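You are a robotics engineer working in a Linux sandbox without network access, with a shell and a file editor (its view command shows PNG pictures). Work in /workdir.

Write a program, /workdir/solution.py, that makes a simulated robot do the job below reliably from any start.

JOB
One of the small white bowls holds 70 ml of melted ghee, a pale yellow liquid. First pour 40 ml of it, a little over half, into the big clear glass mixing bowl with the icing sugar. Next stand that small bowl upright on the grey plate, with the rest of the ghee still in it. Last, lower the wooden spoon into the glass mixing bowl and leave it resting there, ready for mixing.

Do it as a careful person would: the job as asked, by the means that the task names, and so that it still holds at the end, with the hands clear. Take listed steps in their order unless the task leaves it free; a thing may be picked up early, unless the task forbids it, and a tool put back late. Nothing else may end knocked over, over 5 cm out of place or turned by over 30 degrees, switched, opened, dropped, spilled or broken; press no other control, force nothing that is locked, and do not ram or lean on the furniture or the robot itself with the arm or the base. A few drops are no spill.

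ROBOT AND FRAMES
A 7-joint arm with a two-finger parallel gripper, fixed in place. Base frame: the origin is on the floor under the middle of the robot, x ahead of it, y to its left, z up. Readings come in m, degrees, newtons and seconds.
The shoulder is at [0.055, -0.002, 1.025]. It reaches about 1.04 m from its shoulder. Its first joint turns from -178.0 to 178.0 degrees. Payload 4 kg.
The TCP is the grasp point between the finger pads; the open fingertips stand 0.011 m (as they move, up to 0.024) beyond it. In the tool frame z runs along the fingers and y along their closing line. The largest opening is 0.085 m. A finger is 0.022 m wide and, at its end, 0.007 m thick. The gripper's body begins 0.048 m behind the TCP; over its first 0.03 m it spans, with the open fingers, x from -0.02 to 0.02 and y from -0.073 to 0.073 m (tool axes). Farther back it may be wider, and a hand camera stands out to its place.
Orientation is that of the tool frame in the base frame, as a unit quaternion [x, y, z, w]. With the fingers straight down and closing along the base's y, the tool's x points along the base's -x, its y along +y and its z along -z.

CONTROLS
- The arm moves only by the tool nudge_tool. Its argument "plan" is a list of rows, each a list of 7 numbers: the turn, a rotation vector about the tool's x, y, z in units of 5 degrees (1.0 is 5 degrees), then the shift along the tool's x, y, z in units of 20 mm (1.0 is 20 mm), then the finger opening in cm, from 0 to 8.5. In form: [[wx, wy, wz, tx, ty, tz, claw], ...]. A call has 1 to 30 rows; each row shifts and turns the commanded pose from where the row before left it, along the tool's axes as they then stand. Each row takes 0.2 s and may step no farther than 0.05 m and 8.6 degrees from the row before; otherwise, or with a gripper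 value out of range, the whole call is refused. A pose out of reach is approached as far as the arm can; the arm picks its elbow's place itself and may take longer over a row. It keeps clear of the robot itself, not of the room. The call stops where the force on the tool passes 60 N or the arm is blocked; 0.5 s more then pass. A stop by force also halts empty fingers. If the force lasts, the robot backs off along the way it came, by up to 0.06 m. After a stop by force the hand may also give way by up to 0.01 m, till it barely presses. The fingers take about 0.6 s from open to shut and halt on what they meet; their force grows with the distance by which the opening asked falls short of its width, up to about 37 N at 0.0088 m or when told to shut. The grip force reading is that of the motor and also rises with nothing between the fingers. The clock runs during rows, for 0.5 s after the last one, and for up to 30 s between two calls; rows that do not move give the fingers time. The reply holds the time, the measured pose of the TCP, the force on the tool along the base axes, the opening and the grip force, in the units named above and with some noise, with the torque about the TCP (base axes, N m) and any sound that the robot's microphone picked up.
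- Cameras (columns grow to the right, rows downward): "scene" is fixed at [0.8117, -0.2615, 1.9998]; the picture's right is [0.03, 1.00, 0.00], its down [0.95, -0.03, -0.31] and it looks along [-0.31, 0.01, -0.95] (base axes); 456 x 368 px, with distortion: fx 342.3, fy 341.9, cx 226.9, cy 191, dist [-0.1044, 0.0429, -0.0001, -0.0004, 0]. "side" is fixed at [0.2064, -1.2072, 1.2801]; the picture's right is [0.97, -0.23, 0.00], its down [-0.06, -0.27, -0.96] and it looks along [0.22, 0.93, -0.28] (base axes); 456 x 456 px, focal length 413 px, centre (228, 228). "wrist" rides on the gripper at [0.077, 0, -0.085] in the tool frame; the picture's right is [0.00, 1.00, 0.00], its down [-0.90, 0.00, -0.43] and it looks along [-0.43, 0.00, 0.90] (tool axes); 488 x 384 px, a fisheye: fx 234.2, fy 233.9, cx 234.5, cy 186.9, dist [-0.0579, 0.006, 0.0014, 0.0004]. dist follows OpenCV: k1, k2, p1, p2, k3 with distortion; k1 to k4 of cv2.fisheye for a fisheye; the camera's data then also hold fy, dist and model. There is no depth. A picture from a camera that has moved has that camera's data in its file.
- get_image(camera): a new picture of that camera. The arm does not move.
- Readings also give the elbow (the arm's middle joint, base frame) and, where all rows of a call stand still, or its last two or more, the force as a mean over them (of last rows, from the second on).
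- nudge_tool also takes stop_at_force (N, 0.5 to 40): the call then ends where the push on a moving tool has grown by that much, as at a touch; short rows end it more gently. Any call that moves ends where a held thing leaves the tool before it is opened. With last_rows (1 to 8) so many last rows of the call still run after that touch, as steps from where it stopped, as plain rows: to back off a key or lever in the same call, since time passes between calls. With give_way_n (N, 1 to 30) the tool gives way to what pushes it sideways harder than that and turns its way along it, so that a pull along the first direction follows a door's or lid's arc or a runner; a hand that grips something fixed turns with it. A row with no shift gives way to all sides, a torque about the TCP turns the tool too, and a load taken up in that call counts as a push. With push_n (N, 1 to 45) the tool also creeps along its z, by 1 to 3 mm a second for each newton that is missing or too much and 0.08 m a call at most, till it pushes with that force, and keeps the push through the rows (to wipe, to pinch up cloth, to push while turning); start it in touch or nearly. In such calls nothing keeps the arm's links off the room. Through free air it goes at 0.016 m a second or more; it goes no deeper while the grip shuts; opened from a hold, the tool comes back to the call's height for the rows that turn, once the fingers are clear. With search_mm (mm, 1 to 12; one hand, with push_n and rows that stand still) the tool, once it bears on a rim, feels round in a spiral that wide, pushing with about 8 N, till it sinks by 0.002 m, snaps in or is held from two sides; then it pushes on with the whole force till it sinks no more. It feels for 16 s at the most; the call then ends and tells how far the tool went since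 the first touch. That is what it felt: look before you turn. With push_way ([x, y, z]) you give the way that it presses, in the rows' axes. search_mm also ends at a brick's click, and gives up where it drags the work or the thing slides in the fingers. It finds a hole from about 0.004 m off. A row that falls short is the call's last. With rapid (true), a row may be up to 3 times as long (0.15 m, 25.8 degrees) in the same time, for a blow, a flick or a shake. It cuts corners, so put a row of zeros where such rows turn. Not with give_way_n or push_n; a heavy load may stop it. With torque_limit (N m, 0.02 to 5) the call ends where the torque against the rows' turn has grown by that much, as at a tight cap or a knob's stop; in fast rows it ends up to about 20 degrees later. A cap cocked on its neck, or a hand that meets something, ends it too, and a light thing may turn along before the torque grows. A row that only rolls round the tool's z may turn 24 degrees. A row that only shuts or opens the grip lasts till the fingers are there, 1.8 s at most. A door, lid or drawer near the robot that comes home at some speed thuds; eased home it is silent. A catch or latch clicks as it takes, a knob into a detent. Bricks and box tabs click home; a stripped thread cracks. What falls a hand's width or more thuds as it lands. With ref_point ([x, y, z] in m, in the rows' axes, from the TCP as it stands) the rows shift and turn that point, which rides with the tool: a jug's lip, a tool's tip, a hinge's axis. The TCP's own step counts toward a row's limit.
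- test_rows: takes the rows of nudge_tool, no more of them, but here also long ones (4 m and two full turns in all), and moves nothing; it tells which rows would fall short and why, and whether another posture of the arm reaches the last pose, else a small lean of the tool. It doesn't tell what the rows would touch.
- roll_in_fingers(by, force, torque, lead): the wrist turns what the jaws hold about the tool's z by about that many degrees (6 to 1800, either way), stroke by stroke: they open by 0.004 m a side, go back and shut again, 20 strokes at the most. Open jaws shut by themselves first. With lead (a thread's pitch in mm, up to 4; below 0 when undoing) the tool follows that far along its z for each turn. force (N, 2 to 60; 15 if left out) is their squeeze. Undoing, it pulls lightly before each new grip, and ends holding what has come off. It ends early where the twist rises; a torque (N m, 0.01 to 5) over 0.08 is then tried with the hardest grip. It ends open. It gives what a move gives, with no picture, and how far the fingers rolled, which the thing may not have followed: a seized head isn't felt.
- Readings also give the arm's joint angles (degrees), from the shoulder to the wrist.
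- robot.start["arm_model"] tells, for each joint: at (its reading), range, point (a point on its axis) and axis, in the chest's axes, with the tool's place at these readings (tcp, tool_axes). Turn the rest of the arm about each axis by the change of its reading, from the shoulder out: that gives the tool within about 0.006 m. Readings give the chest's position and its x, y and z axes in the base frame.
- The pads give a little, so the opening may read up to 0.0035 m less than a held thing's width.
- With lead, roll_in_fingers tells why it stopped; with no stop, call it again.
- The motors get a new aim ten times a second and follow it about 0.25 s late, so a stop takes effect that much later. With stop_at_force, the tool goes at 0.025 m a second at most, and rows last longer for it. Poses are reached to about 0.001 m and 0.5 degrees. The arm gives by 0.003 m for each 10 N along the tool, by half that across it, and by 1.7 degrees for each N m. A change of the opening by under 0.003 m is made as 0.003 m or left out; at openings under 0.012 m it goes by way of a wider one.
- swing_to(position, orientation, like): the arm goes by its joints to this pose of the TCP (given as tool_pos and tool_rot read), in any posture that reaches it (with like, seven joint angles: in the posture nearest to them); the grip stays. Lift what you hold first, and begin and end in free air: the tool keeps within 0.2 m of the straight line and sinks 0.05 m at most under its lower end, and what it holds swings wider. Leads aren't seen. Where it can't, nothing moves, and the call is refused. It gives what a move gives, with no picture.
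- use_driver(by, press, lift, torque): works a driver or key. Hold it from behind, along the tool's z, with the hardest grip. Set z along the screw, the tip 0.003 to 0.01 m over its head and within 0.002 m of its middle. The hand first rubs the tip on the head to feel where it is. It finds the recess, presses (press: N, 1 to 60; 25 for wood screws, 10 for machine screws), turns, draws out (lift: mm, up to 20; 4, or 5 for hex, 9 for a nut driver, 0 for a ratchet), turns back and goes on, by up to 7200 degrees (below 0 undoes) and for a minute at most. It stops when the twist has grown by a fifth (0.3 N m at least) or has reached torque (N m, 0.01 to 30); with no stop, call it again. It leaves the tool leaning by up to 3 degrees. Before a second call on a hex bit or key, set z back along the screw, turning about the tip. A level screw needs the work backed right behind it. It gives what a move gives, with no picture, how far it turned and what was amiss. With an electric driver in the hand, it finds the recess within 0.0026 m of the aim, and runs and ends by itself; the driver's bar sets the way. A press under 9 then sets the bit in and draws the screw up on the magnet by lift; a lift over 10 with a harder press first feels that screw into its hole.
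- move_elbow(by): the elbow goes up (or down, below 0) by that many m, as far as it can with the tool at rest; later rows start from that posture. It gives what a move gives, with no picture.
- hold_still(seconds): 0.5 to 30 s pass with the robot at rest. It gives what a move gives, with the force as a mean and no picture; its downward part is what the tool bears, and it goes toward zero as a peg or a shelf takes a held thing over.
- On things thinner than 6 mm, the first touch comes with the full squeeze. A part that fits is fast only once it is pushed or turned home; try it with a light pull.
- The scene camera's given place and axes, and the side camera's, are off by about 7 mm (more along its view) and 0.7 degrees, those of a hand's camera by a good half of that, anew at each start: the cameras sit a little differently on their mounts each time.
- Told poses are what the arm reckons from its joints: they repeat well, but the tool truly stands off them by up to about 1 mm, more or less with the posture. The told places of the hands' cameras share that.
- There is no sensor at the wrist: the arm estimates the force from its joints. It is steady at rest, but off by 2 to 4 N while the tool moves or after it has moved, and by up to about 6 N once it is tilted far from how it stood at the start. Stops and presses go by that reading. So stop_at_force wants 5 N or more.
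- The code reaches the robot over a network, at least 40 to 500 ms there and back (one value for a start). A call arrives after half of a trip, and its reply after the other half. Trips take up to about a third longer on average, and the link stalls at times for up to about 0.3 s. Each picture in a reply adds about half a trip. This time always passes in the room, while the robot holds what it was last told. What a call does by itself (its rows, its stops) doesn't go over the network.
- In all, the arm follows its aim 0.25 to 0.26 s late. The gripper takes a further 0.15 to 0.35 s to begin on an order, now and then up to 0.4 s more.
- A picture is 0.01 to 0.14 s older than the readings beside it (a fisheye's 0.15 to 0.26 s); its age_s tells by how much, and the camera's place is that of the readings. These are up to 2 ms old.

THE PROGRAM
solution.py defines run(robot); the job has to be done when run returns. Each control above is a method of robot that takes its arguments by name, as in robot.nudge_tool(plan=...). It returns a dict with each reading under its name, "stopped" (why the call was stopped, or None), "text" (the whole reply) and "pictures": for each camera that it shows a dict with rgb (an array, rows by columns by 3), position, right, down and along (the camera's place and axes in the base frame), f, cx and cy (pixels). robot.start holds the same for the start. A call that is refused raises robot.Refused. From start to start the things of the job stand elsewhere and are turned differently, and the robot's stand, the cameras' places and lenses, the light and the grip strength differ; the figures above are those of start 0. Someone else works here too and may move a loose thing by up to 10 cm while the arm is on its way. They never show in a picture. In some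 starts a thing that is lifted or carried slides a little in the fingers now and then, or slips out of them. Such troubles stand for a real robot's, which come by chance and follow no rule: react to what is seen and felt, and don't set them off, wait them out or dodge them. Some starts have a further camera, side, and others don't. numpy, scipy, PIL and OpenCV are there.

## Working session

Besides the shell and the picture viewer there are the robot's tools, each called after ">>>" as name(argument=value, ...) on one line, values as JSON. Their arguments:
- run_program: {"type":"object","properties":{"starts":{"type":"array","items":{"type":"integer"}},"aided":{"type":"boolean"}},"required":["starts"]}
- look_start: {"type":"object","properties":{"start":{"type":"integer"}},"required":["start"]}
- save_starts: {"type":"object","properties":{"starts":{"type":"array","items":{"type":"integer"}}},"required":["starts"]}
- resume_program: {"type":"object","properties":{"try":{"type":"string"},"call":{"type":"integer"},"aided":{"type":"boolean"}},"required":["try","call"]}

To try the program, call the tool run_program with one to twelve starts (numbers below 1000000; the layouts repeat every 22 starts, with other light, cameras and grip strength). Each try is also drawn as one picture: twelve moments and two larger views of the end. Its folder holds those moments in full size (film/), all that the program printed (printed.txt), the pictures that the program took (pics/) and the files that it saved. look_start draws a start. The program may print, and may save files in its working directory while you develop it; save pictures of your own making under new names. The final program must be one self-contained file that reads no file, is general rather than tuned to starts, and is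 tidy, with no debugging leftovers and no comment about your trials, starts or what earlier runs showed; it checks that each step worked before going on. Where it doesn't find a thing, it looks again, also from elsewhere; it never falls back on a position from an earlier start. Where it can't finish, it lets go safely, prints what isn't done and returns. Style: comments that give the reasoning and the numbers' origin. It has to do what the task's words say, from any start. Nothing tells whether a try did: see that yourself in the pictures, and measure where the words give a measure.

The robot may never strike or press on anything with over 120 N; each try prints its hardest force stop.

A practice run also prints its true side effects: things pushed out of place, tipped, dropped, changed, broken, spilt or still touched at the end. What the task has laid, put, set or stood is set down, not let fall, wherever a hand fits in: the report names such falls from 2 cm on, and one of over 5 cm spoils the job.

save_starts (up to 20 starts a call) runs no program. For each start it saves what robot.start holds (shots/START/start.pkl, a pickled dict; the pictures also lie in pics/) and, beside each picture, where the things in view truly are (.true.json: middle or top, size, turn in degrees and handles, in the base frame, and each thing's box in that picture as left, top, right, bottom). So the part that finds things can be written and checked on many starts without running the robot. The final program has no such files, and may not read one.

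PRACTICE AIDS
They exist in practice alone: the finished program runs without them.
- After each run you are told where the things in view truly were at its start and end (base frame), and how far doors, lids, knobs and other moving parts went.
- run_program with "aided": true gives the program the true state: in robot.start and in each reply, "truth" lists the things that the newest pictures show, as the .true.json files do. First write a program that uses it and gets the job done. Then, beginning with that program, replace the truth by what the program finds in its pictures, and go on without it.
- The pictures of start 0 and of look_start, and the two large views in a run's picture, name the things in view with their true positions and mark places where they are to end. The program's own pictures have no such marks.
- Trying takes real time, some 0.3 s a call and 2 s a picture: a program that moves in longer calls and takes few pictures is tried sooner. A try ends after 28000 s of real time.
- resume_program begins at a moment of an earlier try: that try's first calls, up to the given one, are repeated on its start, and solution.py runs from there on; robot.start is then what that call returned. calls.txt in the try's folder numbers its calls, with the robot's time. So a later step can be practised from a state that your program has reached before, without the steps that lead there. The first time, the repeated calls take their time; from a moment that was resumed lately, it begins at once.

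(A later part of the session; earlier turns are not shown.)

>>> run_program(starts=[64,69,73,76,78,81,85,90,91,96,61,83])

```text
start 64: the program ran to its end; ended at 178 s after 89 calls; force stops 0; side effects: none; picture: runs/020_start64/film.png
truly, at the start (base frame, m): small bowl middle [0.323, -0.774, 0.888], turned 125.0 degrees; mixing bowl middle [0.048, -0.802, 0.919], turned 169.0 degrees; side plate middle [0.393, -0.31, 0.87], turned -169.0 degrees; wooden spoon middle [0.112, -0.231, 0.868], turned -153.0 degrees; pinch bowl middle [0.289, -0.563, 0.881], turned 180.0 degrees
truly, at the end (base frame, m): small bowl middle [0.395, -0.313, 0.894], turned 158.0 degrees; mixing bowl middle [0.048, -0.802, 0.919], turned 169.0 degrees; side plate middle [0.393, -0.31, 0.87], turned -169.0 degrees; wooden spoon middle [0.047, -0.748, 0.942], turned -91.0 degrees; place mat middle [0.084, -0.66, 0.861], its own corners [[0.25, -0.42, 0.862], [-0.083, -0.42, 0.862], [-0.083, -0.9, 0.862], [0.25, -0.9, 0.862]], 100% lying open; pinch bowl middle [0.289, -0.563, 0.881], turned 180.0 degrees; fluted ramekin middle [0.32, -0.637, 0.879], turned 180.0 degrees; spatula middle [-0.185, -0.53, 0.864], turned -98.0 degrees
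truly, parts that move: utensil drawer slides from 0 (shut) to 340 (open) mm: 0 at the start, 0 to 0 on the way, 0 at the end; kitchen scale tare button slides from 0 (shut) to 2 (open) mm: -0 at the start, -0 to -0 on the way, -0 at the end; dial turns from 0 (shut) to 355 (open) degrees: 0 at the start, 0 to 0 on the way, 0 at the end
Poured about 40 ml of ghee; 31 ml are left.
The small bowl stands on the plate.
The spoon rests in the mixing bowl.

start 69: the program ran to its end; ended at 140 s after 84 calls; force stops 0; side effects: none; picture: runs/020_start69/film.png
truly, at the start (base frame, m): small bowl middle [0.78, 0.3, 0.888], turned -128.0 degrees; mixing bowl middle [0.682, 0.049, 0.919], turned 105.0 degrees; side plate middle [0.248, 0.262, 0.87], turned 90.0 degrees; wooden spoon middle [0.271, 0.014, 0.868], turned -15.0 degrees; spatula middle [0.53, -0.185, 0.864], turned -8.0 degrees; place mat middle [0.66, 0.084, 0.861], its own corners [[0.42, 0.251, 0.862], [0.42, -0.082, 0.862], [0.9, -0.082, 0.862], [0.9, 0.251, 0.862]], 100% lying open; teaspoon middle [0.54, -0.245, 0.867], turned -5.0 degrees
truly, at the end (base frame, m): small bowl middle [0.252, 0.265, 0.894], turned -134.0 degrees; mixing bowl middle [0.682, 0.049, 0.919], turned 105.0 degrees; side plate middle [0.248, 0.262, 0.87], turned 91.0 degrees; wooden spoon middle [0.668, 0.096, 0.943], turned -71.0 degrees; place mat middle [0.66, 0.084, 0.861], its own corners [[0.42, 0.251, 0.862], [0.42, -0.082, 0.862], [0.9, -0.082, 0.862], [0.9, 0.251, 0.862]], 100% lying open; spatula middle [0.53, -0.185, 0.864], turned -8.0 degrees; pinch bowl middle [0.563, 0.289, 0.881], turned -90.0 degrees
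truly, parts that move: kitchen scale tare button slides from 0 (shut) to 2 (open) mm: -0 at the start, -0 to -0 on the way, -0 at the end
Poured about 40 ml of ghee; 31 ml are left.
The small bowl stands on the plate.
The spoon rests in the mixing bowl.

start 73: the program ran to its end; ended at 358 s after 193 calls; force stops 0; side effects: none; picture: runs/020_start73/film.png
truly, at the start (base frame, m): small bowl middle [0.731, 0.395, 0.888], turned -90.0 degrees; mixing bowl middle [0.795, 0.167, 0.919], turned 169.0 degrees; side plate middle [0.24, 0.497, 0.87], turned -53.0 degrees; wooden spoon middle [0.34, 0.009, 0.868], turned -80.0 degrees; spatula middle [0.53, -0.085, 0.864], turned -8.0 degrees; place mat middle [0.66, 0.184, 0.861], its own corners [[0.42, 0.351, 0.862], [0.42, 0.018, 0.862], [0.9, 0.017, 0.862], [0.9, 0.35, 0.862]], 100% lying open
truly, at the end (base frame, m): small bowl middle [0.239, 0.504, 0.894], turned -75.0 degrees; mixing bowl middle [0.796, 0.167, 0.919], turned 169.0 degrees; side plate middle [0.24, 0.497, 0.87], turned -53.0 degrees; wooden spoon middle [0.747, 0.161, 0.943], turned 13.0 degrees; place mat middle [0.66, 0.184, 0.861], its own corners [[0.42, 0.351, 0.862], [0.42, 0.018, 0.862], [0.9, 0.017, 0.862], [0.9, 0.35, 0.862]], 100% lying open; spatula middle [0.53, -0.085, 0.864], turned -8.0 degrees; pinch bowl middle [0.563, 0.389, 0.881], turned -90.0 degrees
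truly, parts that move: kitchen scale tare button slides from 0 (shut) to 2 (open) mm: -0 at the start, -0 to -0 on the way, -0 at the end; dial turns from 0 (shut) to 355 (open) degrees: 0 at the start, 0 to 0 on the way, 0 at the end
Could not yet pour 40 ml of ghee into the mixing bowl: the bowl is sliding out of the fingers.
Poured about 40 ml of ghee; 31 ml are left.
Could not yet stand the small bowl on the plate: the bowl has slid too far for the way to the plate.
The small bowl stands on the plate.
Could not yet lay the spoon into the mixing bowl: the spoon is not where it was.
The spoon rests in the mixing bowl.

start 76: the program ran to its end; ended at 176 s after 91 calls; force stops 0; side effects: none; picture: runs/020_start76/film.png
truly, at the start (base frame, m): small bowl middle [0.851, 0.238, 0.888], turned -85.0 degrees; mixing bowl middle [0.765, -0.105, 0.919], turned 72.0 degrees; side plate middle [0.278, 0.174, 0.87], turned -75.0 degrees; wooden spoon middle [0.304, -0.098, 0.868], turned -179.0 degrees; pinch bowl middle [0.613, 0.139, 0.881], turned -90.0 degrees
truly, at the end (base frame, m): small bowl middle [0.278, 0.173, 0.894], turned -107.0 degrees; mixing bowl middle [0.765, -0.105, 0.919], turned 72.0 degrees; side plate middle [0.278, 0.174, 0.87], turned -75.0 degrees; wooden spoon middle [0.747, -0.059, 0.943], turned -70.0 degrees; place mat middle [0.71, -0.066, 0.861], its own corners [[0.47, 0.101, 0.862], [0.47, -0.232, 0.862], [0.95, -0.233, 0.862], [0.95, 0.1, 0.862]], 100% lying open; pinch bowl middle [0.613, 0.139, 0.881], turned -90.0 degrees; fluted ramekin middle [0.687, 0.17, 0.879], turned -90.0 degrees; spatula middle [0.58, -0.335, 0.864], turned -8.0 degrees
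truly, parts that move: kitchen scale tare button slides from 0 (shut) to 2 (open) mm: -0 at the start, -0 to -0 on the way, -0 at the end
Poured about 40 ml of ghee; 30 ml are left.
The small bowl stands on the plate.
The spoon rests in the mixing bowl.

start 78: the program ran to its end; ended at 213 s after 92 calls; force stops 0; side effects: none; picture: runs/020_start78/film.png
truly, at the start (base frame, m): small bowl middle [0.799, -0.175, 0.888], turned -169.0 degrees; mixing bowl middle [0.769, -0.524, 0.919], turned 88.0 degrees; side plate middle [0.265, -0.261, 0.87], turned 179.0 degrees; wooden spoon middle [0.279, -0.547, 0.868], turned 55.0 degrees; dish of chopped pistachios middle [0.55, -0.05, 0.875], turned -90.0 degrees
truly, at the end (base frame, m): small bowl middle [0.268, -0.267, 0.894], turned 104.0 degrees; mixing bowl middle [0.769, -0.524, 0.919], turned 88.0 degrees; side plate middle [0.265, -0.261, 0.87], turned 179.0 degrees; wooden spoon middle [0.804, -0.484, 0.942], turned -128.0 degrees; place mat middle [0.71, -0.466, 0.861], its own corners [[0.47, -0.299, 0.862], [0.47, -0.632, 0.862], [0.95, -0.632, 0.862], [0.95, -0.299, 0.862]], 100% lying open; pinch bowl middle [0.613, -0.261, 0.881], turned -90.0 degrees; fluted ramekin middle [0.687, -0.23, 0.879], turned -90.0 degrees
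truly, parts that move: kitchen scale tare button slides from 0 (shut) to 2 (open) mm: -0 at the start, -0 to -0 on the way, -0 at the end; dial turns from 0 (shut) to 355 (open) degrees: 0 at the start, 0 to 0 on the way, 0 at the end
Poured about 39 ml of ghee; 32 ml are left.
The small bowl stands on the plate.
The spoon rests in the mixing bowl.

start 81: the program ran to its end; ended at 352 s after 196 calls; force stops 0; side effects: none; picture: runs/020_start81/film.png
truly, at the start (base frame, m): small bowl middle [0.798, -0.242, 0.888], turned -48.0 degrees; mixing bowl middle [0.8, -0.483, 0.919], turned -90.0 degrees; side plate middle [0.286, -0.315, 0.87], turned 81.0 degrees; wooden spoon middle [0.298, -0.727, 0.868], turned 48.0 degrees
truly, at the end (base frame, m): small bowl middle [0.299, -0.316, 0.894], turned -122.0 degrees; mixing bowl middle [0.8, -0.483, 0.919], turned -90.0 degrees; side plate middle [0.286, -0.315, 0.87], turned 81.0 degrees; wooden spoon middle [0.301, -0.78, 0.868], turned 49.0 degrees; spatula middle [0.58, -0.735, 0.864], turned -8.0 degrees
truly, parts that move: kitchen scale tare button slides from 0 (shut) to 2 (open) mm: -0 at the start, -0 to -0 on the way, -0 at the end
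Poured about 39 ml of ghee; 31 ml are left.
The small bowl stands on the plate.
Could not yet lay the spoon into the mixing bowl: the spoon is not where it was.
Could not yet lay the spoon into the mixing bowl: the spoon is out of reach.
Could not yet lay the spoon into the mixing bowl: the spoon is out of reach.
Could not yet lay the spoon into the mixing bowl: the spoon is out of reach.
Could not yet lay the spoon into the mixing bowl: the spoon is out of reach.
Could not yet lay the spoon into the mixing bowl: the spoon is out of reach.
Could not yet lay the spoon into the mixing bowl: the spoon is out of reach.
Could not yet lay the spoon into the mixing bowl: the spoon is out of reach.
Could not yet lay the spoon into the mixing bowl: the spoon is out of reach.
Could not yet lay the spoon into the mixing bowl: the spoon is out of reach.
Could not yet lay the spoon into the mixing bowl: the spoon is out of reach.
Could not yet lay the spoon into the mixing bowl: the spoon is out of reach.
Could not yet lay the spoon into the mixing bowl: the spoon is out of reach.
Could not yet lay the spoon into the mixing bowl: the spoon is out of reach.
Not done: lay the spoon into the mixing bowl.

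start 85: the program ran to its end; ended at 167 s after 90 calls; force stops 0; side effects: none; picture: runs/020_start85/film.png
truly, at the start (base frame, m): small bowl middle [0.811, -0.118, 0.888], turned 108.0 degrees; mixing bowl middle [0.734, -0.459, 0.919], turned -17.0 degrees; side plate middle [0.298, -0.017, 0.87], turned 62.0 degrees; wooden spoon middle [0.298, -0.602, 0.868], turned -89.0 degrees; pestle middle [0.53, 0.2, 0.879], turned -82.0 degrees; dish of chopped pistachios middle [0.55, 0.0, 0.875], turned -90.0 degrees
truly, at the end (base frame, m): small bowl middle [0.294, -0.022, 0.894], turned 50.0 degrees; mixing bowl middle [0.734, -0.459, 0.919], turned -17.0 degrees; side plate middle [0.298, -0.017, 0.87], turned 62.0 degrees; wooden spoon middle [0.706, -0.414, 0.945], turned -66.0 degrees; pinch bowl middle [0.613, -0.211, 0.881], turned -90.0 degrees; place mat middle [0.71, -0.416, 0.861], its own corners [[0.47, -0.249, 0.862], [0.47, -0.582, 0.862], [0.95, -0.583, 0.862], [0.95, -0.25, 0.862]], 100% lying open; fluted ramekin middle [0.687, -0.18, 0.879], turned -90.0 degrees
truly, parts that move: kitchen scale tare button slides from 0 (shut) to 2 (open) mm: -0 at the start, -0 to -0 on the way, -0 at the end
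Poured about 40 ml of ghee; 31 ml are left.
The small bowl stands on the plate.
The spoon rests in the mixing bowl.

start 90: the program ran to its end; ended at 163 s after 88 calls; force stops 0; side effects: none; picture: runs/020_start90/film.png
truly, at the start (base frame, m): small bowl middle [0.803, -0.169, 0.888], turned 108.0 degrees; mixing bowl middle [0.663, -0.5, 0.919], turned -12.0 degrees; side plate middle [0.326, -0.144, 0.87], turned 89.0 degrees; wooden spoon middle [0.306, -0.521, 0.868], turned -138.0 degrees; pestle middle [0.53, 0.15, 0.879], turned -82.0 degrees; dish of chopped pistachios middle [0.55, -0.05, 0.875], turned -90.0 degrees; mortar middle [0.69, 0.15, 0.905], turned -90.0 degrees; ramekin of semolina middle [0.67, -0.04, 0.883], turned -90.0 degrees
truly, at the end (base frame, m): small bowl middle [0.327, -0.146, 0.894], turned 44.0 degrees; mixing bowl middle [0.663, -0.5, 0.919], turned -12.0 degrees; side plate middle [0.326, -0.144, 0.87], turned 89.0 degrees; wooden spoon middle [0.627, -0.472, 0.945], turned -40.0 degrees; pinch bowl middle [0.613, -0.261, 0.881], turned -90.0 degrees; fluted ramekin middle [0.687, -0.23, 0.879], turned -90.0 degrees; place mat middle [0.71, -0.466, 0.861], its own corners [[0.47, -0.299, 0.862], [0.47, -0.632, 0.862], [0.95, -0.633, 0.862], [0.95, -0.3, 0.862]], 100% lying open
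truly, parts that move: utensil drawer slides from 0 (shut) to 340 (open) mm: 0 at the start, 0 to 0 on the way, 0 at the end; kitchen scale tare button slides from 0 (shut) to 2 (open) mm: -0 at the start, -0 to -0 on the way, -0 at the end
Poured about 40 ml of ghee; 30 ml are left.
The small bowl stands on the plate.
The spoon rests in the mixing bowl.

start 91: the program ran to its end; ended at 173 s after 89 calls; force stops 0; side effects: none; picture: runs/020_start91/film.png
truly, at the start (base frame, m): small bowl middle [0.78, 0.3, 0.888], turned -128.0 degrees; mixing bowl middle [0.682, 0.049, 0.919], turned 105.0 degrees; side plate middle [0.248, 0.262, 0.87], turned 90.0 degrees; wooden spoon middle [0.271, 0.014, 0.868], turned -15.0 degrees; pinch bowl middle [0.563, 0.289, 0.881], turned -90.0 degrees; fluted ramekin middle [0.637, 0.32, 0.879], turned -90.0 degrees; place mat middle [0.66, 0.084, 0.861], its own corners [[0.42, 0.251, 0.862], [0.42, -0.082, 0.862], [0.9, -0.083, 0.862], [0.9, 0.25, 0.862]], 100% lying open
truly, at the end (base frame, m): small bowl middle [0.25, 0.263, 0.894], turned -137.0 degrees; mixing bowl middle [0.682, 0.049, 0.919], turned 105.0 degrees; side plate middle [0.248, 0.262, 0.87], turned 90.0 degrees; wooden spoon middle [0.668, 0.102, 0.942], turned -71.0 degrees; place mat middle [0.66, 0.084, 0.861], its own corners [[0.42, 0.251, 0.862], [0.42, -0.082, 0.862], [0.9, -0.083, 0.862], [0.9, 0.25, 0.862]], 100% lying open; spatula middle [0.53, -0.185, 0.864], turned -8.0 degrees; pinch bowl middle [0.563, 0.289, 0.881], turned -90.0 degrees
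truly, parts that move: kitchen scale tare button slides from 0 (shut) to 2 (open) mm: -0 at the start, -0 to -0 on the way, -0 at the end
Poured about 40 ml of ghee; 31 ml are left.
The small bowl stands on the plate.
The spoon rests in the mixing bowl.

start 96: the program ran to its end; ended at 183 s after 89 calls; force stops 0; side effects: none; picture: runs/020_start96/film.png
truly, at the start (base frame, m): small bowl middle [0.23, 0.892, 0.888], turned 15.0 degrees; mixing bowl middle [0.45, 0.7, 0.919], turned 0.0 degrees; side plate middle [0.16, 0.339, 0.87], turned 118.0 degrees; wooden spoon middle [0.646, 0.29, 0.868], turned -171.0 degrees
truly, at the end (base frame, m): small bowl middle [0.166, 0.342, 0.894], turned -104.0 degrees; mixing bowl middle [0.45, 0.7, 0.919], turned 0.0 degrees; side plate middle [0.16, 0.339, 0.87], turned 118.0 degrees; wooden spoon middle [0.404, 0.712, 0.944], turned -16.0 degrees; pinch bowl middle [0.261, 0.663, 0.881], turned 0.0 degrees; fluted ramekin middle [0.23, 0.737, 0.879], turned 0.0 degrees; place mat middle [0.466, 0.76, 0.861], its own corners [[0.299, 0.52, 0.862], [0.632, 0.52, 0.862], [0.632, 1.0, 0.862], [0.299, 1.0, 0.862]], 100% lying open
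truly, parts that move: kitchen scale tare button slides from 0 (shut) to 2 (open) mm: -0 at the start, -0 to -0 on the way, -0 at the end
Poured about 39 ml of ghee; 32 ml are left.
The small bowl stands on the plate.
The spoon rests in the mixing bowl.

start 61: the program ran to its end; ended at 190 s after 90 calls; force stops 0; side effects: none; picture: runs/020_start61/film.png
truly, at the start (base frame, m): small bowl middle [0.889, -0.254, 0.888], turned -8.0 degrees; mixing bowl middle [0.79, -0.483, 0.919], turned 80.0 degrees; side plate middle [0.358, -0.181, 0.87], turned 152.0 degrees; wooden spoon middle [0.345, -0.646, 0.868], turned 95.0 degrees
truly, at the end (base frame, m): small bowl middle [0.369, -0.182, 0.894], turned -65.0 degrees; mixing bowl middle [0.79, -0.483, 0.919], turned 80.0 degrees; side plate middle [0.358, -0.181, 0.87], turned 152.0 degrees; wooden spoon middle [0.828, -0.445, 0.941], turned -139.0 degrees; pinch bowl middle [0.663, -0.261, 0.881], turned -90.0 degrees; place mat middle [0.76, -0.466, 0.861], its own corners [[0.52, -0.3, 0.862], [0.52, -0.633, 0.862], [1.0, -0.633, 0.862], [1.0, -0.3, 0.862]], 100% lying open; fluted ramekin middle [0.737, -0.23, 0.879], turned -90.0 degrees
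truly, parts that move: kitchen scale tare button slides from 0 (shut) to 2 (open) mm: -0 at the start, -0 to -0 on the way, -0 at the end; utensil drawer slides from 0 (shut) to 340 (open) mm: 0 at the start, 0 to 0 on the way, 0 at the end; linen drawer slides from 0 (shut) to 340 (open) mm: 0 at the start, 0 to 0 on the way, 0 at the end; dial turns from 0 (shut) to 355 (open) degrees: 0 at the start, 0 to 0 on the way, 0 at the end
Poured about 42 ml of ghee; 29 ml are left.
The small bowl stands on the plate.
The spoon rests in the mixing bowl.

start 83: the program ran to its end; ended at 369 s after 196 calls; force stops 0; side effects: none; picture: runs/020_start83/film.png
truly, at the start (base frame, m): small bowl middle [0.889, -0.254, 0.888], turned -8.0 degrees; mixing bowl middle [0.79, -0.483, 0.919], turned 80.0 degrees; side plate middle [0.358, -0.181, 0.87], turned 152.0 degrees; wooden spoon middle [0.345, -0.646, 0.868], turned 95.0 degrees; dish of chopped pistachios middle [0.6, -0.05, 0.875], turned -90.0 degrees; pestle middle [0.58, 0.15, 0.879], turned -82.0 degrees
truly, at the end (base frame, m): small bowl middle [0.889, -0.254, 0.888], turned -8.0 degrees; mixing bowl middle [0.79, -0.483, 0.919], turned 80.0 degrees; side plate middle [0.358, -0.181, 0.87], turned 152.0 degrees; wooden spoon middle [0.345, -0.646, 0.868], turned 95.0 degrees; fluted ramekin middle [0.737, -0.23, 0.879], turned -90.0 degrees; pinch bowl middle [0.663, -0.261, 0.881], turned -90.0 degrees; ramekin of gram flour middle [0.84, -0.03, 0.883], turned -90.0 degrees; ramekin of semolina middle [0.72, -0.04, 0.883], turned -90.0 degrees; clean bowl middle [1.045, -0.185, 0.894], turned -90.0 degrees; place mat middle [0.76, -0.466, 0.861], its own corners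 [[0.52, -0.3, 0.862], [0.52, -0.633, 0.862], [1.0, -0.633, 0.862], [1.0, -0.3, 0.862]], 100% lying open; bowl of flour middle [1.0, -0.02, 0.894], turned -90.0 degrees; dish of chopped pistachios middle [0.6, -0.05, 0.875], turned -90.0 degrees; kitchen scale tare button middle [0.884, 0.095, 0.879], slid to -0.0 (shut 0.0, open 0.002); mortar middle [0.74, 0.15, 0.905], turned -90.0 degrees
truly, parts that move: kitchen scale tare button slides from 0 (shut) to 2 (open) mm: -0 at the start, -0 to -0 on the way, -0 at the end; utensil drawer slides from 0 (shut) to 340 (open) mm: 0 at the start, 0 to 0 on the way, 0 at the end
Could not yet pour 40 ml of ghee into the mixing bowl: the bowl of ghee was moved between two pictures.
Could not yet pour 40 ml of ghee into the mixing bowl: the bowl of ghee was moved between two pictures.
Could not yet pour 40 ml of ghee into the mixing bowl: the bowl of ghee was moved between two pictures.
Could not yet pour 40 ml of ghee into the mixing bowl: the bowl of ghee was moved between two pictures.
Could not yet pour 40 ml of ghee into the mixing bowl: the bowl of ghee was moved between two pictures.
Could not yet pour 40 ml of ghee into the mixing bowl: the bowl of ghee was moved between two pictures.
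Could not yet pour 40 ml of ghee into the mixing bowl: the bowl of ghee was moved between two pictures.
Could not yet pour 40 ml of ghee into the mixing bowl: the bowl of ghee was moved between two pictures.
Could not yet pour 40 ml of ghee into the mixing bowl: the bowl of ghee was moved between two pictures.
Could not yet pour 40 ml of ghee into the mixing bowl: the bowl of ghee was moved between two pictures.
Could not yet pour 40 ml of ghee into the mixing bowl: the bowl of ghee was moved between two pictures.
Could not yet pour 40 ml of ghee into the mixing bowl: the bowl of ghee was moved between two pictures.
Could not yet pour 40 ml of ghee into the mixing bowl: the bowl of ghee was moved between two pictures.
Could not yet pour 40 ml of ghee into the mixing bowl: the bowl of ghee was moved between two pictures.
Not done: pour 40 ml of ghee into the mixing bowl.
Not done: stand the small bowl on the plate.
Not done: lay the spoon into the mixing bowl.
```

```bash
cd /workdir; ls; ls runs | tail -30; wc -l src/*; cat runs/020_start83/debug.txt | head -60
```

```text
build.sh
dev
pics
runs
shots
solution.py
src
src_012
start0
view
015_start41
015_start42
016_start25
016_start28
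016_start29
016_start35
017_start30
017_start45
017_start46
017_start47
017_start48
017_start50
017_start51
017_start52
017_start54
017_start57
017_start58
017_start59
020_start61
020_start64
020_start69
020_start73
020_start76
020_start78
020_start81
020_start83
020_start85
020_start90
020_start91
020_start96
  141 src/a_base.py
  271 src/b_vision.py
  116 src/c_bowl.py
  185 src/d_arm.py
  201 src/e_plans.py
  443 src/f_job.py
 1357 total
#spot mixing bowl 0.84 [ 806. -468.]
#spot plate 0.99 [ 362. -176.]
#spot plate 0.97 [ 358. -172.]
#spot mixing bowl 0.85 [ 782. -472.]
#spot bowl of ghee 0.95 [ 901. -246.]
#spot bowl of ghee 0.99 [ 886. -246.]
Could not yet pour 40 ml of ghee into the mixing bowl: the bowl of ghee was moved between two pictures.
#spot plate 0.97 [ 358. -172.]
#spot mixing bowl 0.80 [ 798. -472.]
#spot bowl of ghee 0.99 [ 886. -246.]
Could not yet pour 40 ml of ghee into the mixing bowl: the bowl of ghee was moved between two pictures.
#spot plate 0.97 [ 358. -172.]
#spot mixing bowl 0.83 [ 782. -468.]
#spot bowl of ghee 0.98 [ 886. -246.]
Could not yet pour 40 ml of ghee into the mixing bowl: the bowl of ghee was moved between two pictures.
#spot plate 0.97 [ 358. -172.]
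#spot mixing bowl 0.84 [ 798. -472.]
#spot bowl of ghee 0.99 [ 886. -246.]
Could not yet pour 40 ml of ghee into the mixing bowl: the bowl of ghee was moved between two pictures.
#spot plate 0.97 [ 362. -172.]
#spot mixing bowl 0.82 [ 782. -468.]
#spot bowl of ghee 0.98 [ 886. -246.]
Could not yet pour 40 ml of ghee into the mixing bowl: the bowl of ghee was moved between two pictures.
#spot plate 0.96 [ 358. -172.]
#spot mixing bowl 0.81 [ 782. -472.]
#spot bowl of ghee 0.99 [ 886. -246.]
Could not yet pour 40 ml of ghee into the mixing bowl: the bowl of ghee was moved between two pictures.
#spot plate 0.96 [ 362. -172.]
#spot mixing bowl 0.83 [ 782. -472.]
#spot bowl of ghee 0.99 [ 886. -246.]
Could not yet pour 40 ml of ghee into the mixing bowl: the bowl of ghee was moved between two pictures.
#spot plate 0.97 [ 358. -172.]
#spot mixing bowl 0.79 [ 798. -472.]
#spot bowl of ghee 0.99 [ 886. -246.]
Could not yet pour 40 ml of ghee into the mixing bowl: the bowl of ghee was moved between two pictures.
#spot plate 0.97 [ 358. -172.]
#spot mixing bowl 0.84 [ 782. -468.]
#spot bowl of ghee 0.99 [ 886. -246.]
Could not yet pour 40 ml of ghee into the mixing bowl: the bowl of ghee was moved between two pictures.
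#spot plate 0.96 [ 358. -172.]
#spot mixing bowl 0.81 [ 782. -472.]
#spot bowl of ghee 0.99 [ 886. -246.]
Could not yet pour 40 ml of ghee into the mixing bowl: the bowl of ghee was moved between two pictures.
#spot plate 0.96 [ 362. -172.]
#spot mixing bowl 0.80 [ 782. -472.]
#spot bowl of ghee 0.99 [ 886. -246.]
Could not yet pour 40 ml of ghee into the mixing bowl: the bowl of ghee was moved between two pictures.
#spot plate 0.97 [ 358. -172.]
#spot mixing bowl 0.82 [ 782. -472.]
#spot bowl of ghee 0.98 [ 886. -246.]
Could not yet pour 40 ml of ghee into the mixing bowl: the bowl of ghee was moved between two pictures.
#spot plate 0.96 [ 362. -172.]
#spot mixing bowl 0.80 [ 782. -468.]
#spot bowl of ghee 0.99 [ 886. -246.]
Could not yet pour 40 ml of ghee into the mixing bowl: the bowl of ghee was moved between two pictures.
#spot plate 0.97 [ 358. -172.]
#spot mixing bowl 0.81 [ 782. -472.]
#spot bowl of ghee 0.99 [ 886. -246.]
Could not yet pour 40 ml of ghee into the mixing bowl: the bowl of ghee was moved between two pictures.
Not done: pour 40 ml of ghee into the mixing bowl.
```

```bash
cd /workdir; cat src/f_job.py
```

```text
# ---------------------------------------------------------------- the job

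# Doubts for fit_bowl: shift (3), turn (3), depth of the ghee. In the hand (tool axes) the
# bowl can only slide and turn in the plane of the pads, till it hangs by its rim and droops.
STANDING = [0.006, 0.006, 0.003, 0, 0, 0, 0.004]
PINCHED = [0.004, 0, 0.005, 0, 5.0, 0, 0.004]
DROOPING = [0.008, 0.001, 0.010, 4.0, 9.0, 1.0, 0.004]
BOWL_SURE = 0.55        # score from which a fit is believed
LEAST_OVERLAP = 0.014   # with less of the wall between the pads, the bowl is gripped anew
POUR_TOLERANCE = 2.0    # ml; about as well as the level can be read
TOUCH = 6.0             # N; the force reading wanders by up to 4 N in a move
CREEP = 0.002           # per row; a stop comes 0.25 s late, which then adds 8 N at most
MOST_SETBACKS = 14      # each slip or moved thing costs one


class Cook:
    """The three steps. Each can be begun again after `recover`."""

    def __init__(self, robot):
        self.arm = Arm(robot)
        self.scene = View(robot.start["pictures"]["scene"])     # the newest scene picture
        self.where = {}         # per thing, the pose in which it was last seen
        self.holding = None     # the thing in the hand,
        self.held = None        # its pose in the tool frame
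        self.taken_from = None  # and its pose before it was lifted
        self.ml = 70.0          # ghee in the small bowl as last read; at first, as the job says
        self.ml_to_keep = None
        self.misread = 0.0      # how much too deep the ghee looks with the present grip

    # -- finding things

    def spot(self, thing, view, middle, half_span):
        content = (self.ml,) if thing == GHEE else ()
        pose, score = thing.find(view, middle, half_span, *content)
        print(f"#spot {thing.name} {score:.2f} {np.round(pose.p[:2] * 1000)}")
        if score >= thing.sure:
            self.where[thing] = pose
        return score >= thing.sure

    def search(self, thing):
        """With an empty hand: find the thing from afar."""
        worktop = (SHOULDER + 0.25 * X, 0.95)
        if thing not in self.where and self.spot(thing, self.scene, *worktop):
            return
        # Look at its last place and then round the mixing bowl, which stands in the middle of
        # the work. The hand stays near the robot, off the walls, and each move also uncovers
        # something for the scene camera.
        ahead = bearing(outward(self.where.get(MIXING_BOWL, self.arm.pose).p))
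        targets = [self.where[thing].p] if thing in self.where else []
        targets += [SHOULDER + r * heading(ahead + a) for r, a in ((0.7, 10), (0.45, 45), (0.45, -40), (0.3, 0))]
        for target in targets:
            with contextlib.suppress(Trouble):      # the robot's own mast may be in the way
                self.arm.swing(*viewpoint(at_height(target, COUNTER), 0.38))
            if self.spot(thing, self.arm.hand_view(), target, 0.45):
                return
            self.scene = self.arm.scene_view()
            if self.spot(thing, self.scene, *worktop):
                return
        raise Trouble(f"the {thing.name} was not found")

    def know(self, thing):
        if thing not in self.where:
            self.search(thing)

    def look_at(self, thing, distance):
        """With an empty hand: bring the thing's place up to date from nearby."""
        self.know(thing)
        for _ in range(2):
            self.arm.swing(*viewpoint(self.where[thing].p, distance))
            view = self.arm.hand_view()
            if self.spot(thing, view, self.where[thing].p, NEARBY):
                return view
            self.search(thing)
        raise Trouble(f"the {thing.name} can't be made out from nearby")

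    def glimpse(self, thing, view):
        """With a full hand: look for the thing near its last place, if need be from above."""
        before = self.where[thing]
        if self.spot(thing, view, before.p, NEARBY):
            return True
        found = self.spot(thing, self.arm.scene_view(), before.p, NEARBY)
        if apart(self.where[thing].p, before.p) < SCENE_ERROR:
            self.where[thing] = before
        return found

    def confirm(self, thing, view):
        if not self.glimpse(thing, view):
            del self.where[thing]
            raise Trouble(f"the {thing.name} is not where it was")

    # -- the small bowl

    def see_standing_bowl(self, view, expected):
        fit = fit_bowl(view, expected, depth_of(self.ml), expected, STANDING)
        print(f"#standing {fit.score:.2f} ml {ml_at(fit.depth):.1f} {np.round((fit.pose.p - expected.p) * 1000, 1)}")
        if fit.score < BOWL_SURE:
            raise Trouble("the bowl of ghee does not stand where it should")
        return fit.pose

    def examine_bowl(self):
        """The standing bowl's place and content, to about 0.001 and 1 ml.

        The hand camera sits a few mm off its told place. That error turns with the hand and
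        the bowl doesn't, so two pictures with the hand rolled either way tell the two apart.
        """
        foot = PLATE_WELL if self.bowl_is_on_plate() else COUNTER
        self.look_at(GHEE, 0.25)
        rough = at_height(self.where[GHEE].p, foot + BOWL_HEIGHT)
        rows, sides, amounts = [], [], []
        for pose in viewpoint(rough, 0.13, rolls=(-50, 50)):
            self.arm.follow([pose])
            view = self.arm.hand_view()
            fit = fit_bowl(view, Pose(rough), depth_of(self.ml), Pose(rough), STANDING)
            if fit.score < BOWL_SURE:
                raise Trouble("the bowl of ghee can't be made out from nearby")
            rows.append(np.column_stack([X, Y, -view.R]))
            sides.append(fit.pose.p - rough)
            amounts.append(ml_at(fit.depth))
        dx, dy, *shift = np.linalg.lstsq(np.vstack(rows), np.concatenate(sides), rcond=None)[0]
        if np.linalg.norm(self.arm.camera_shift + shift) > 0.013:
            raise Trouble("the bowl of ghee was moved between two pictures")
        self.arm.camera_shift += shift
        self.where[GHEE], self.ml = Pose(rough + [dx, dy, 0]), np.mean(amounts)
        print(f"#examine shift {self.arm.camera_shift * 1000} ml {amounts}")

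    def bowl_is_on_plate(self):
        return GHEE in self.where and PLATE in self.where and apart(self.where[GHEE].p, self.where[PLATE].p) < 0.035

    def take_bowl(self, next_place):
        self.examine_bowl()
        if self.ml_to_keep is None:
            self.ml_to_keep = self.ml - TO_POUR
        bowl = self.where[GHEE]
        # As deep as the fingers go without dipping into the ghee, and the wall stays straight.
        depth = min(depth_of(self.ml) - 0.001, 0.028)
        tool = plan_pinch(bowl, depth, self.where[MIXING_BOWL], next_place)
        self.arm.opening = PINCH_OPENING
        for height, step, touch in ((depth + 0.02, 0.03, None), (0, 0.01, TOUCH)):
            if self.arm.follow([tool + UP * height], step, touch=touch):
                raise Trouble("the fingers met something beside the bowl")
            if apart(self.see_standing_bowl(self.arm.hand_view(), bowl).p, bowl.p) > 0.005:
                raise Trouble("the bowl of ghee was moved")
        self.arm.set_opening(0)
        if not 0.003 < self.arm.width < 0.010:      # the wall is 0.005 to 0.007 thick
            raise Trouble("the fingers missed the bowl's wall")
        self.holding, self.held, self.misread = GHEE, bowl_in_hand(tool, bowl), 0.0
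        self.taken_from = self.bowl()
        # A little way first: over the neighbours, and low enough for a slip to do no harm.
        for goal in (self.bowl() + UP * 0.015, self.bowl() + UP * 0.06, lifted(self.bowl(), self.held)):
            self.move_bowl([goal], step=0.012)
            self.check_bowl()

    def bowl(self):
        return self.arm.pose @ self.held

    def move_bowl(self, path, step=0.02, turn_step=4.0, touch=None):
        """0.1 m and 20 degrees a second keep the ghee's swell well under the rim."""
        return self.arm.follow([drawn_in(pose @ self.held.inverse()) for pose in path], step, turn_step, touch)

    def check_bowl(self, least_overlap=LEAST_OVERLAP):
        """See how the bowl sits in the fingers. Returns the picture and the ghee's depth."""
        if self.arm.width < 0.002:
            raise Trouble("the bowl slipped out of the fingers")
        view, depth = self.arm.hand_view(), depth_of(self.ml) + self.misread
        fit = fit_bowl(view, self.bowl(), depth, self.arm.pose, PINCHED)
        if fit.score < 0.85 or overlap(bowl_in_hand(self.arm.pose, fit.pose)) < 0.01:
            loose = fit_bowl(view, self.bowl(), depth, self.arm.pose, DROOPING)
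            print(f"#loose {fit.score:.2f} {loose.score:.2f}")
            fit = loose if loose.score > fit.score + 0.05 else fit
        if fit.score < BOWL_SURE:
            raise Trouble("the bowl in the hand can't be made out")
        self.held = bowl_in_hand(self.arm.pose, fit.pose)
        print(f"#bowl overlap {overlap(self.held) * 1000:.1f} tilt {angle_between(fit.pose.R[:, 2], UP):.1f} ml {ml_at(fit.depth):.1f} score {fit.score:.2f} w {self.arm.width} {np.round(self.held.p * 1000, 1)}")
        if overlap(self.held) < least_overlap:
            raise Trouble("the bowl is sliding out of the fingers")
        view.hide(self.bowl().points(BOWL_BODY), margin=6)
        return view, fit.depth - self.misread

    def carry_bowl(self, goal):
        """In short legs, with a look at the grip between them."""
        *stops, end = arc(self.bowl(), goal, 0.17)
        for stop in stops:
            self.move_bowl(arc(self.bowl(), stop, 0.02))
            # Going back for a new grip only pays while there is more to pour, or the way is shorter.
            turn_back = self.excess() > POUR_TOLERANCE or apart(stop.p, self.taken_from.p) < apart(stop.p, goal.p)
            self.check_bowl(LEAST_OVERLAP if turn_back else 0)
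        self.move_bowl(arc(self.bowl(), end, 0.02))

    def lower_bowl(self, standing):
        """From a little over its place, down till it touches. Returns whether it is low enough."""
        self.move_bowl([standing + UP * 0.012], step=0.012)
        touched = self.move_bowl([standing + UP * -0.008], step=CREEP, touch=TOUCH)
        print(f"#set down {touched} gap {(self.bowl().p[2] - standing.p[2]) * 1000:.1f}")
        return self.bowl().p[2] < standing.p[2] + 0.007

    def release_bowl(self, standing):
        self.where[GHEE] = Pose(at_height(self.bowl().p, standing.p[2]))
        self.arm.set_opening(PINCH_OPENING)
        self.holding = None
        self.arm.follow([drawn_in(self.arm.pose + UP * 0.045)], step=0.015)

    def excess(self):
        return self.ml - self.ml_to_keep

    def read_level(self):
        """Hold the bowl level and still. Returns the picture and the ghee's depth."""
        for _ in range(4):
            self.arm.wait(1.5)      # the ghee sways for about a second
            reading = self.check_bowl(0)
            if angle_between(self.bowl().R[:, 2], UP) < 2.5:
                return reading
            self.move_bowl([level(self.bowl().p, yaw_of(self.bowl()))])
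        raise Trouble("the bowl does not stay level in the fingers")

    def settle_over_mixing_bowl(self):
        """Hold the bowl where it is poured from. Returns that pose and the ghee's depth."""
        depth = None
        for _ in range(6):
            ready = plan_pour(self.held, self.where[MIXING_BOWL])
            if ready is None:
                raise Trouble("with this grip the mixing bowl is out of reach")
            if depth is not None and apart(ready.p, self.bowl().p) < 0.02:
                self.move_bowl([ready])
                return ready, depth
            self.carry_bowl(ready)
            view, depth = self.read_level()
            self.confirm(MIXING_BOWL, view)
        raise Trouble("the bowl does not come to rest over the mixing bowl")

    def tip_bowl(self, ready, tilt):
        """Briskly to just short of the brink, slowly on to the tilt, and back once it has run."""
        brink = min(tilt_to_keep(self.ml), tilt) - 6
        self.move_bowl([tipped(ready, t) for t in np.linspace(0, brink, 12)[1:]])
        self.move_bowl([tipped(ready, t) for t in np.linspace(brink, tilt, 14)[1:]])
        self.arm.wait(2.0)
        self.move_bowl([tipped(ready, t) for t in np.linspace(tilt, 0, 16)[1:]])

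    def pour_ghee(self):
        self.know(MIXING_BOWL)
        for thing in (PLATE, MIXING_BOWL):      # now, for later the bowl in the hand hides much of them
            self.look_at(thing, 0.3)
        self.take_bowl(MIXING_BOWL)
        more_tilt = 0.0     # than the table says, as learnt from the last pour with this grip
        while self.excess() > POUR_TOLERANCE:
            if more_tilt > 10:
                raise Trouble("the ghee does not run as it should")
            ready, depth = self.settle_over_mixing_bowl()
            if overlap(self.held) < LEAST_OVERLAP:
                raise Trouble("the bowl is sliding out of the fingers")
            # In the hand only half of the shoreline shows, so only changes of its depth are used.
            self.misread += depth - depth_of(self.ml)
            # Too much can't be taken back, so a long pour stops a sixth short.
            aim = self.ml_to_keep + (self.excess() / 6 if self.excess() > 12 else 0)
            tilt = tilt_to_keep(aim) + more_tilt
            self.tip_bowl(ready, tilt)
            self.ml = aim       # the next fit starts from this
            self.ml = ml_at(self.read_level()[1])
            print(f"#tilt {tilt:.1f} aim {aim:.1f} after {self.ml:.1f} misread {self.misread * 1000:.1f} keep {self.ml_to_keep:.1f}")
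            more_tilt = tilt - tilt_to_keep(self.ml)
        print(f"Poured about {TO_POUR - self.excess():.0f} ml of ghee; {self.ml:.0f} ml are left.")

    def bring_bowl_to_plate(self):
        """Returns the bowl's pose on the plate, once it stands there, still in the fingers."""
        if overlap(self.held) < LEAST_OVERLAP + 0.002:      # the way is long, and a new grip can be deeper now
            raise Trouble("the bowl has slid too far for the way to the plate")
        for _ in range(5):
            standing = plan_stand(self.held, at_height(self.where[PLATE].p, PLATE_WELL + BOWL_HEIGHT))
            if standing is None:
                raise Trouble("with this grip the plate is out of reach")
            if apart(self.bowl().p, standing.p) > 0.06:
                self.move_bowl([lifted(self.bowl(), self.held)])
                self.carry_bowl(lifted(standing, self.held))
                self.check_bowl(0)
            # From this low the plate shows round the bowl.
            self.move_bowl([standing + UP * 0.04], step=0.015)
            self.confirm(PLATE, self.check_bowl(0)[0])
            if apart(self.where[PLATE].p, standing.p) < 0.012:
                standing.p[:2] = self.where[PLATE].p[:2]
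                low_enough = self.lower_bowl(standing)
                self.spot(PLATE, self.check_bowl(0)[0], standing.p, NEARBY)
                if low_enough and apart(self.where[PLATE].p, standing.p) < 0.015:
                    return standing
                self.move_bowl([self.bowl() + UP * 0.04], step=0.015)
        raise Trouble("the bowl does not come to stand in the middle of the plate")

    def stand_bowl_on_plate(self):
        if self.holding is None:
            self.look_at(PLATE, 0.3)
            self.look_at(GHEE, 0.25)
        if self.holding or not self.bowl_is_on_plate():
            if self.holding is None:
                self.take_bowl(PLATE)
            self.release_bowl(self.bring_bowl_to_plate())
            self.arm.opening = 0.085
            self.arm.follow([drawn_in(Pose(at_height(self.arm.pose.p, 1.02), self.arm.pose.R))])
            view = self.arm.hand_view()
            self.where[GHEE] = self.see_standing_bowl(view, self.where[GHEE])
            view.hide(self.where[GHEE].points(BOWL_BODY))
            self.confirm(PLATE, view)
            if not self.bowl_is_on_plate():
                raise Trouble("the bowl is not in the middle of the plate")
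        print("The small bowl stands on the plate.")

    # -- the spoon

    def see_lying_spoon(self, expected):
        """From just above it: the spoon's line is seen well, its ends only roughly."""
        model = SpoonModel(self.arm.hand_view())
        spoon, score = model.fit(expected, expected, [0.001, 0.005, 0, 0, 0, 1.5])
        print(f"#spoon lying {score:.2f} {apart(spoon.p, expected.p) * 1000:.1f} along {model.shift_along(spoon) * 1000:.0f}")
        if score < 0.35 or apart(spoon.p, expected.p) > 0.02 or abs(model.shift_along(spoon)) > 0.025:
            raise Trouble("the spoon is not where it was")
        return spoon

    def take_spoon(self):
        self.look_at(SPOON, 0.28)
        spoon = self.where[SPOON]
        held = plan_spoon_grip(spoon, self.where[MIXING_BOWL]).inverse() @ spoon
        self.arm.set_opening(SPOON_OPENING)
        self.arm.swing(spoon @ held.inverse() + UP * 0.05)
        spoon = self.see_lying_spoon(spoon)
        tool = spoon @ held.inverse()
        self.arm.follow([tool + UP * 0.02], step=0.02)
        self.arm.follow([tool], step=CREEP, touch=TOUCH)
        if self.arm.pose.p[2] > tool.p[2] + 0.004:
            raise Trouble("the fingers met something beside the spoon")
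        self.see_lying_spoon(spoon)
        self.arm.set_opening(0)
        if not 0.008 < self.arm.width < 0.018:      # the handle is 0.012 thick
            raise Trouble("the fingers missed the spoon")
        self.holding, self.held, self.taken_from = SPOON, held, spoon
        self.arm.follow([drawn_in(tool + UP * 0.04)], step=0.015)

    def carry_spoon(self, spoon):
        """Up, and across till it is over this pose."""
        start, goal = (spoon_aloft(tool, self.held, SPOON_CARRY_HEIGHT)
                       for tool in (self.arm.pose, spoon @ self.held.inverse()))
        self.arm.follow([start], step=0.025)
        self.arm.glide(goal, np.vstack([self.held.points(SPOON_ENDS), HAND_BULK]))

    def set_spoon_down(self, spoon):
        """Down till it bears. An end that touches first gives way, by turning in the fingers."""
        tool = spoon @ self.held.inverse()
        self.arm.follow([drawn_in(tool + UP * 0.02)], step=0.005, touch=TOUCH)
        if self.arm.pose.p[2] > tool.p[2] + 0.025:
            raise Trouble("something is in the way under the spoon")
        touched = self.arm.follow([drawn_in(tool + UP * -0.015)], step=CREEP, touch=TOUCH)
        print(f"#spoon down {touched} {np.round((self.arm.pose.p - tool.p) * 1000)} lean {np.degrees(np.arcsin(self.held.R[2, 0])):.0f}")
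        self.arm.set_opening(SPOON_OPENING)
        self.holding = None
        self.arm.follow([self.arm.pose + self.arm.pose.R[:, 2] * -0.03], step=0.015)

    def fetch_spoon_nearer(self):
        """Lay it up to 0.15 toward the plate: between two things on the worktop there is worktop."""
        plate, spoon = self.where[PLATE].p, self.taken_from
        room = min(apart(p, plate) for p in (spoon.p, *spoon.points(SPOON_ENDS))) - PLATE_RADIUS - 0.04
        if room < 0.02:
            raise Trouble("no grip brings the spoon into the mixing bowl")
        nearer = spoon + min(room, 0.15) * unit(at_height(plate - spoon.p, 0))
        self.arm.follow([drawn_in(nearer @ self.held.inverse() + UP * 0.04)], step=0.015)
        self.where[SPOON] = self.taken_from = nearer
        self.set_spoon_down(nearer)

    def bring_spoon_to_mixing_bowl(self):
        """Returns the pose in which it will rest, once it hangs over that."""
        for _ in range(4):
            mixing = self.where[MIXING_BOWL]
            rest = plan_rest(self.held, mixing)
            if rest is None:
                raise Trouble("with this grip the mixing bowl is out of reach")
            spoon = resting(mixing, rest.side, rest.roll)
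            self.carry_spoon(spoon)
            self.arm.follow([spoon_aloft(spoon @ self.held.inverse(), self.held, SPOON_ENTRY_HEIGHT)], step=0.025)
            if self.arm.width < 0.006:
                raise Trouble("the spoon slipped out of the fingers")
            # Only a piece of the rim shows from here, so a small difference means nothing.
            self.glimpse(MIXING_BOWL, self.arm.hand_view())
            if apart(self.where[MIXING_BOWL].p, mixing.p) < 0.025:
                return spoon
        raise Trouble("the spoon does not come to rest over the mixing bowl")

    def spoon_is_in(self):
        """With an empty hand: look for the spoon, leaning in the mixing bowl at any side."""
        self.arm.opening = 0.085
        model, mixing = SpoonModel(self.look_at(MIXING_BOWL, 0.3)), self.where[MIXING_BOWL]
        poses = [resting(mixing, side, 0) for side in range(0, 360, 2)]
        rough = poses[model.scores(np.array([p.p for p in poses]), np.array([p.R for p in poses])).argmax()]
        _, score = model.fit(rough, mixing, [0.012, 0.012, 0.003, 2, 2, 6])
        print(f"#spoon in {score:.2f}")
        return score >= SPOON.sure

    def lay_spoon_in(self):
        if not self.spoon_is_in():
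            self.take_spoon()
            if plan_rest(self.held, self.where[MIXING_BOWL]) is None:
                self.fetch_spoon_nearer()
                self.take_spoon()
            self.set_spoon_down(self.bring_spoon_to_mixing_bowl())
            if not self.spoon_is_in():
                raise Trouble("the spoon is not seen in the mixing bowl")
        print("The spoon rests in the mixing bowl.")

    # -- when something goes wrong

    def recover(self):
        """Put back what is held, open the hand and raise it."""
        self.arm.wait(1.0)      # fingers that have lost their hold shut meanwhile
        if self.arm.width < 0.002:
            self.holding = None
        if self.holding == GHEE:
            home = plan_stand(self.held, self.taken_from.p) or self.taken_from
            if apart(self.bowl().p, home.p) > 0.02:
                self.move_bowl([lifted(level(self.bowl().p, yaw_of(self.bowl())), self.held)])
                self.move_bowl(arc(self.bowl(), lifted(home, self.held), 0.02) + [home + UP * 0.06])
            if not self.lower_bowl(home):
                raise Trouble("something is in the way under the bowl")
            self.release_bowl(home)
        elif self.holding == SPOON:
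            if apart((self.arm.pose @ self.held).p, self.taken_from.p) > 0.04:
                self.carry_spoon(self.taken_from)
            self.set_spoon_down(self.taken_from)
        self.arm.set_opening(max(self.arm.opening, PINCH_OPENING))
        self.arm.rise()
        self.arm.set_opening(0.085)


def run(robot):
    cook = Cook(robot)
    steps = [("pour 40 ml of ghee into the mixing bowl", cook.pour_ghee),
             ("stand the small bowl on the plate", cook.stand_bowl_on_plate),
             ("lay the spoon into the mixing bowl", cook.lay_spoon_in)]
    for setbacks in range(MOST_SETBACKS + 1):
        try:
            if setbacks:
                cook.recover()
            while steps and setbacks < MOST_SETBACKS:
                steps[0][1]()
                del steps[0]
            break
        except (Trouble, robot.Refused) as trouble:
            print(f"Could not yet {steps[0][0]}: {trouble}.")
    for task, _ in steps:
        print(f"Not done: {task}.")
```

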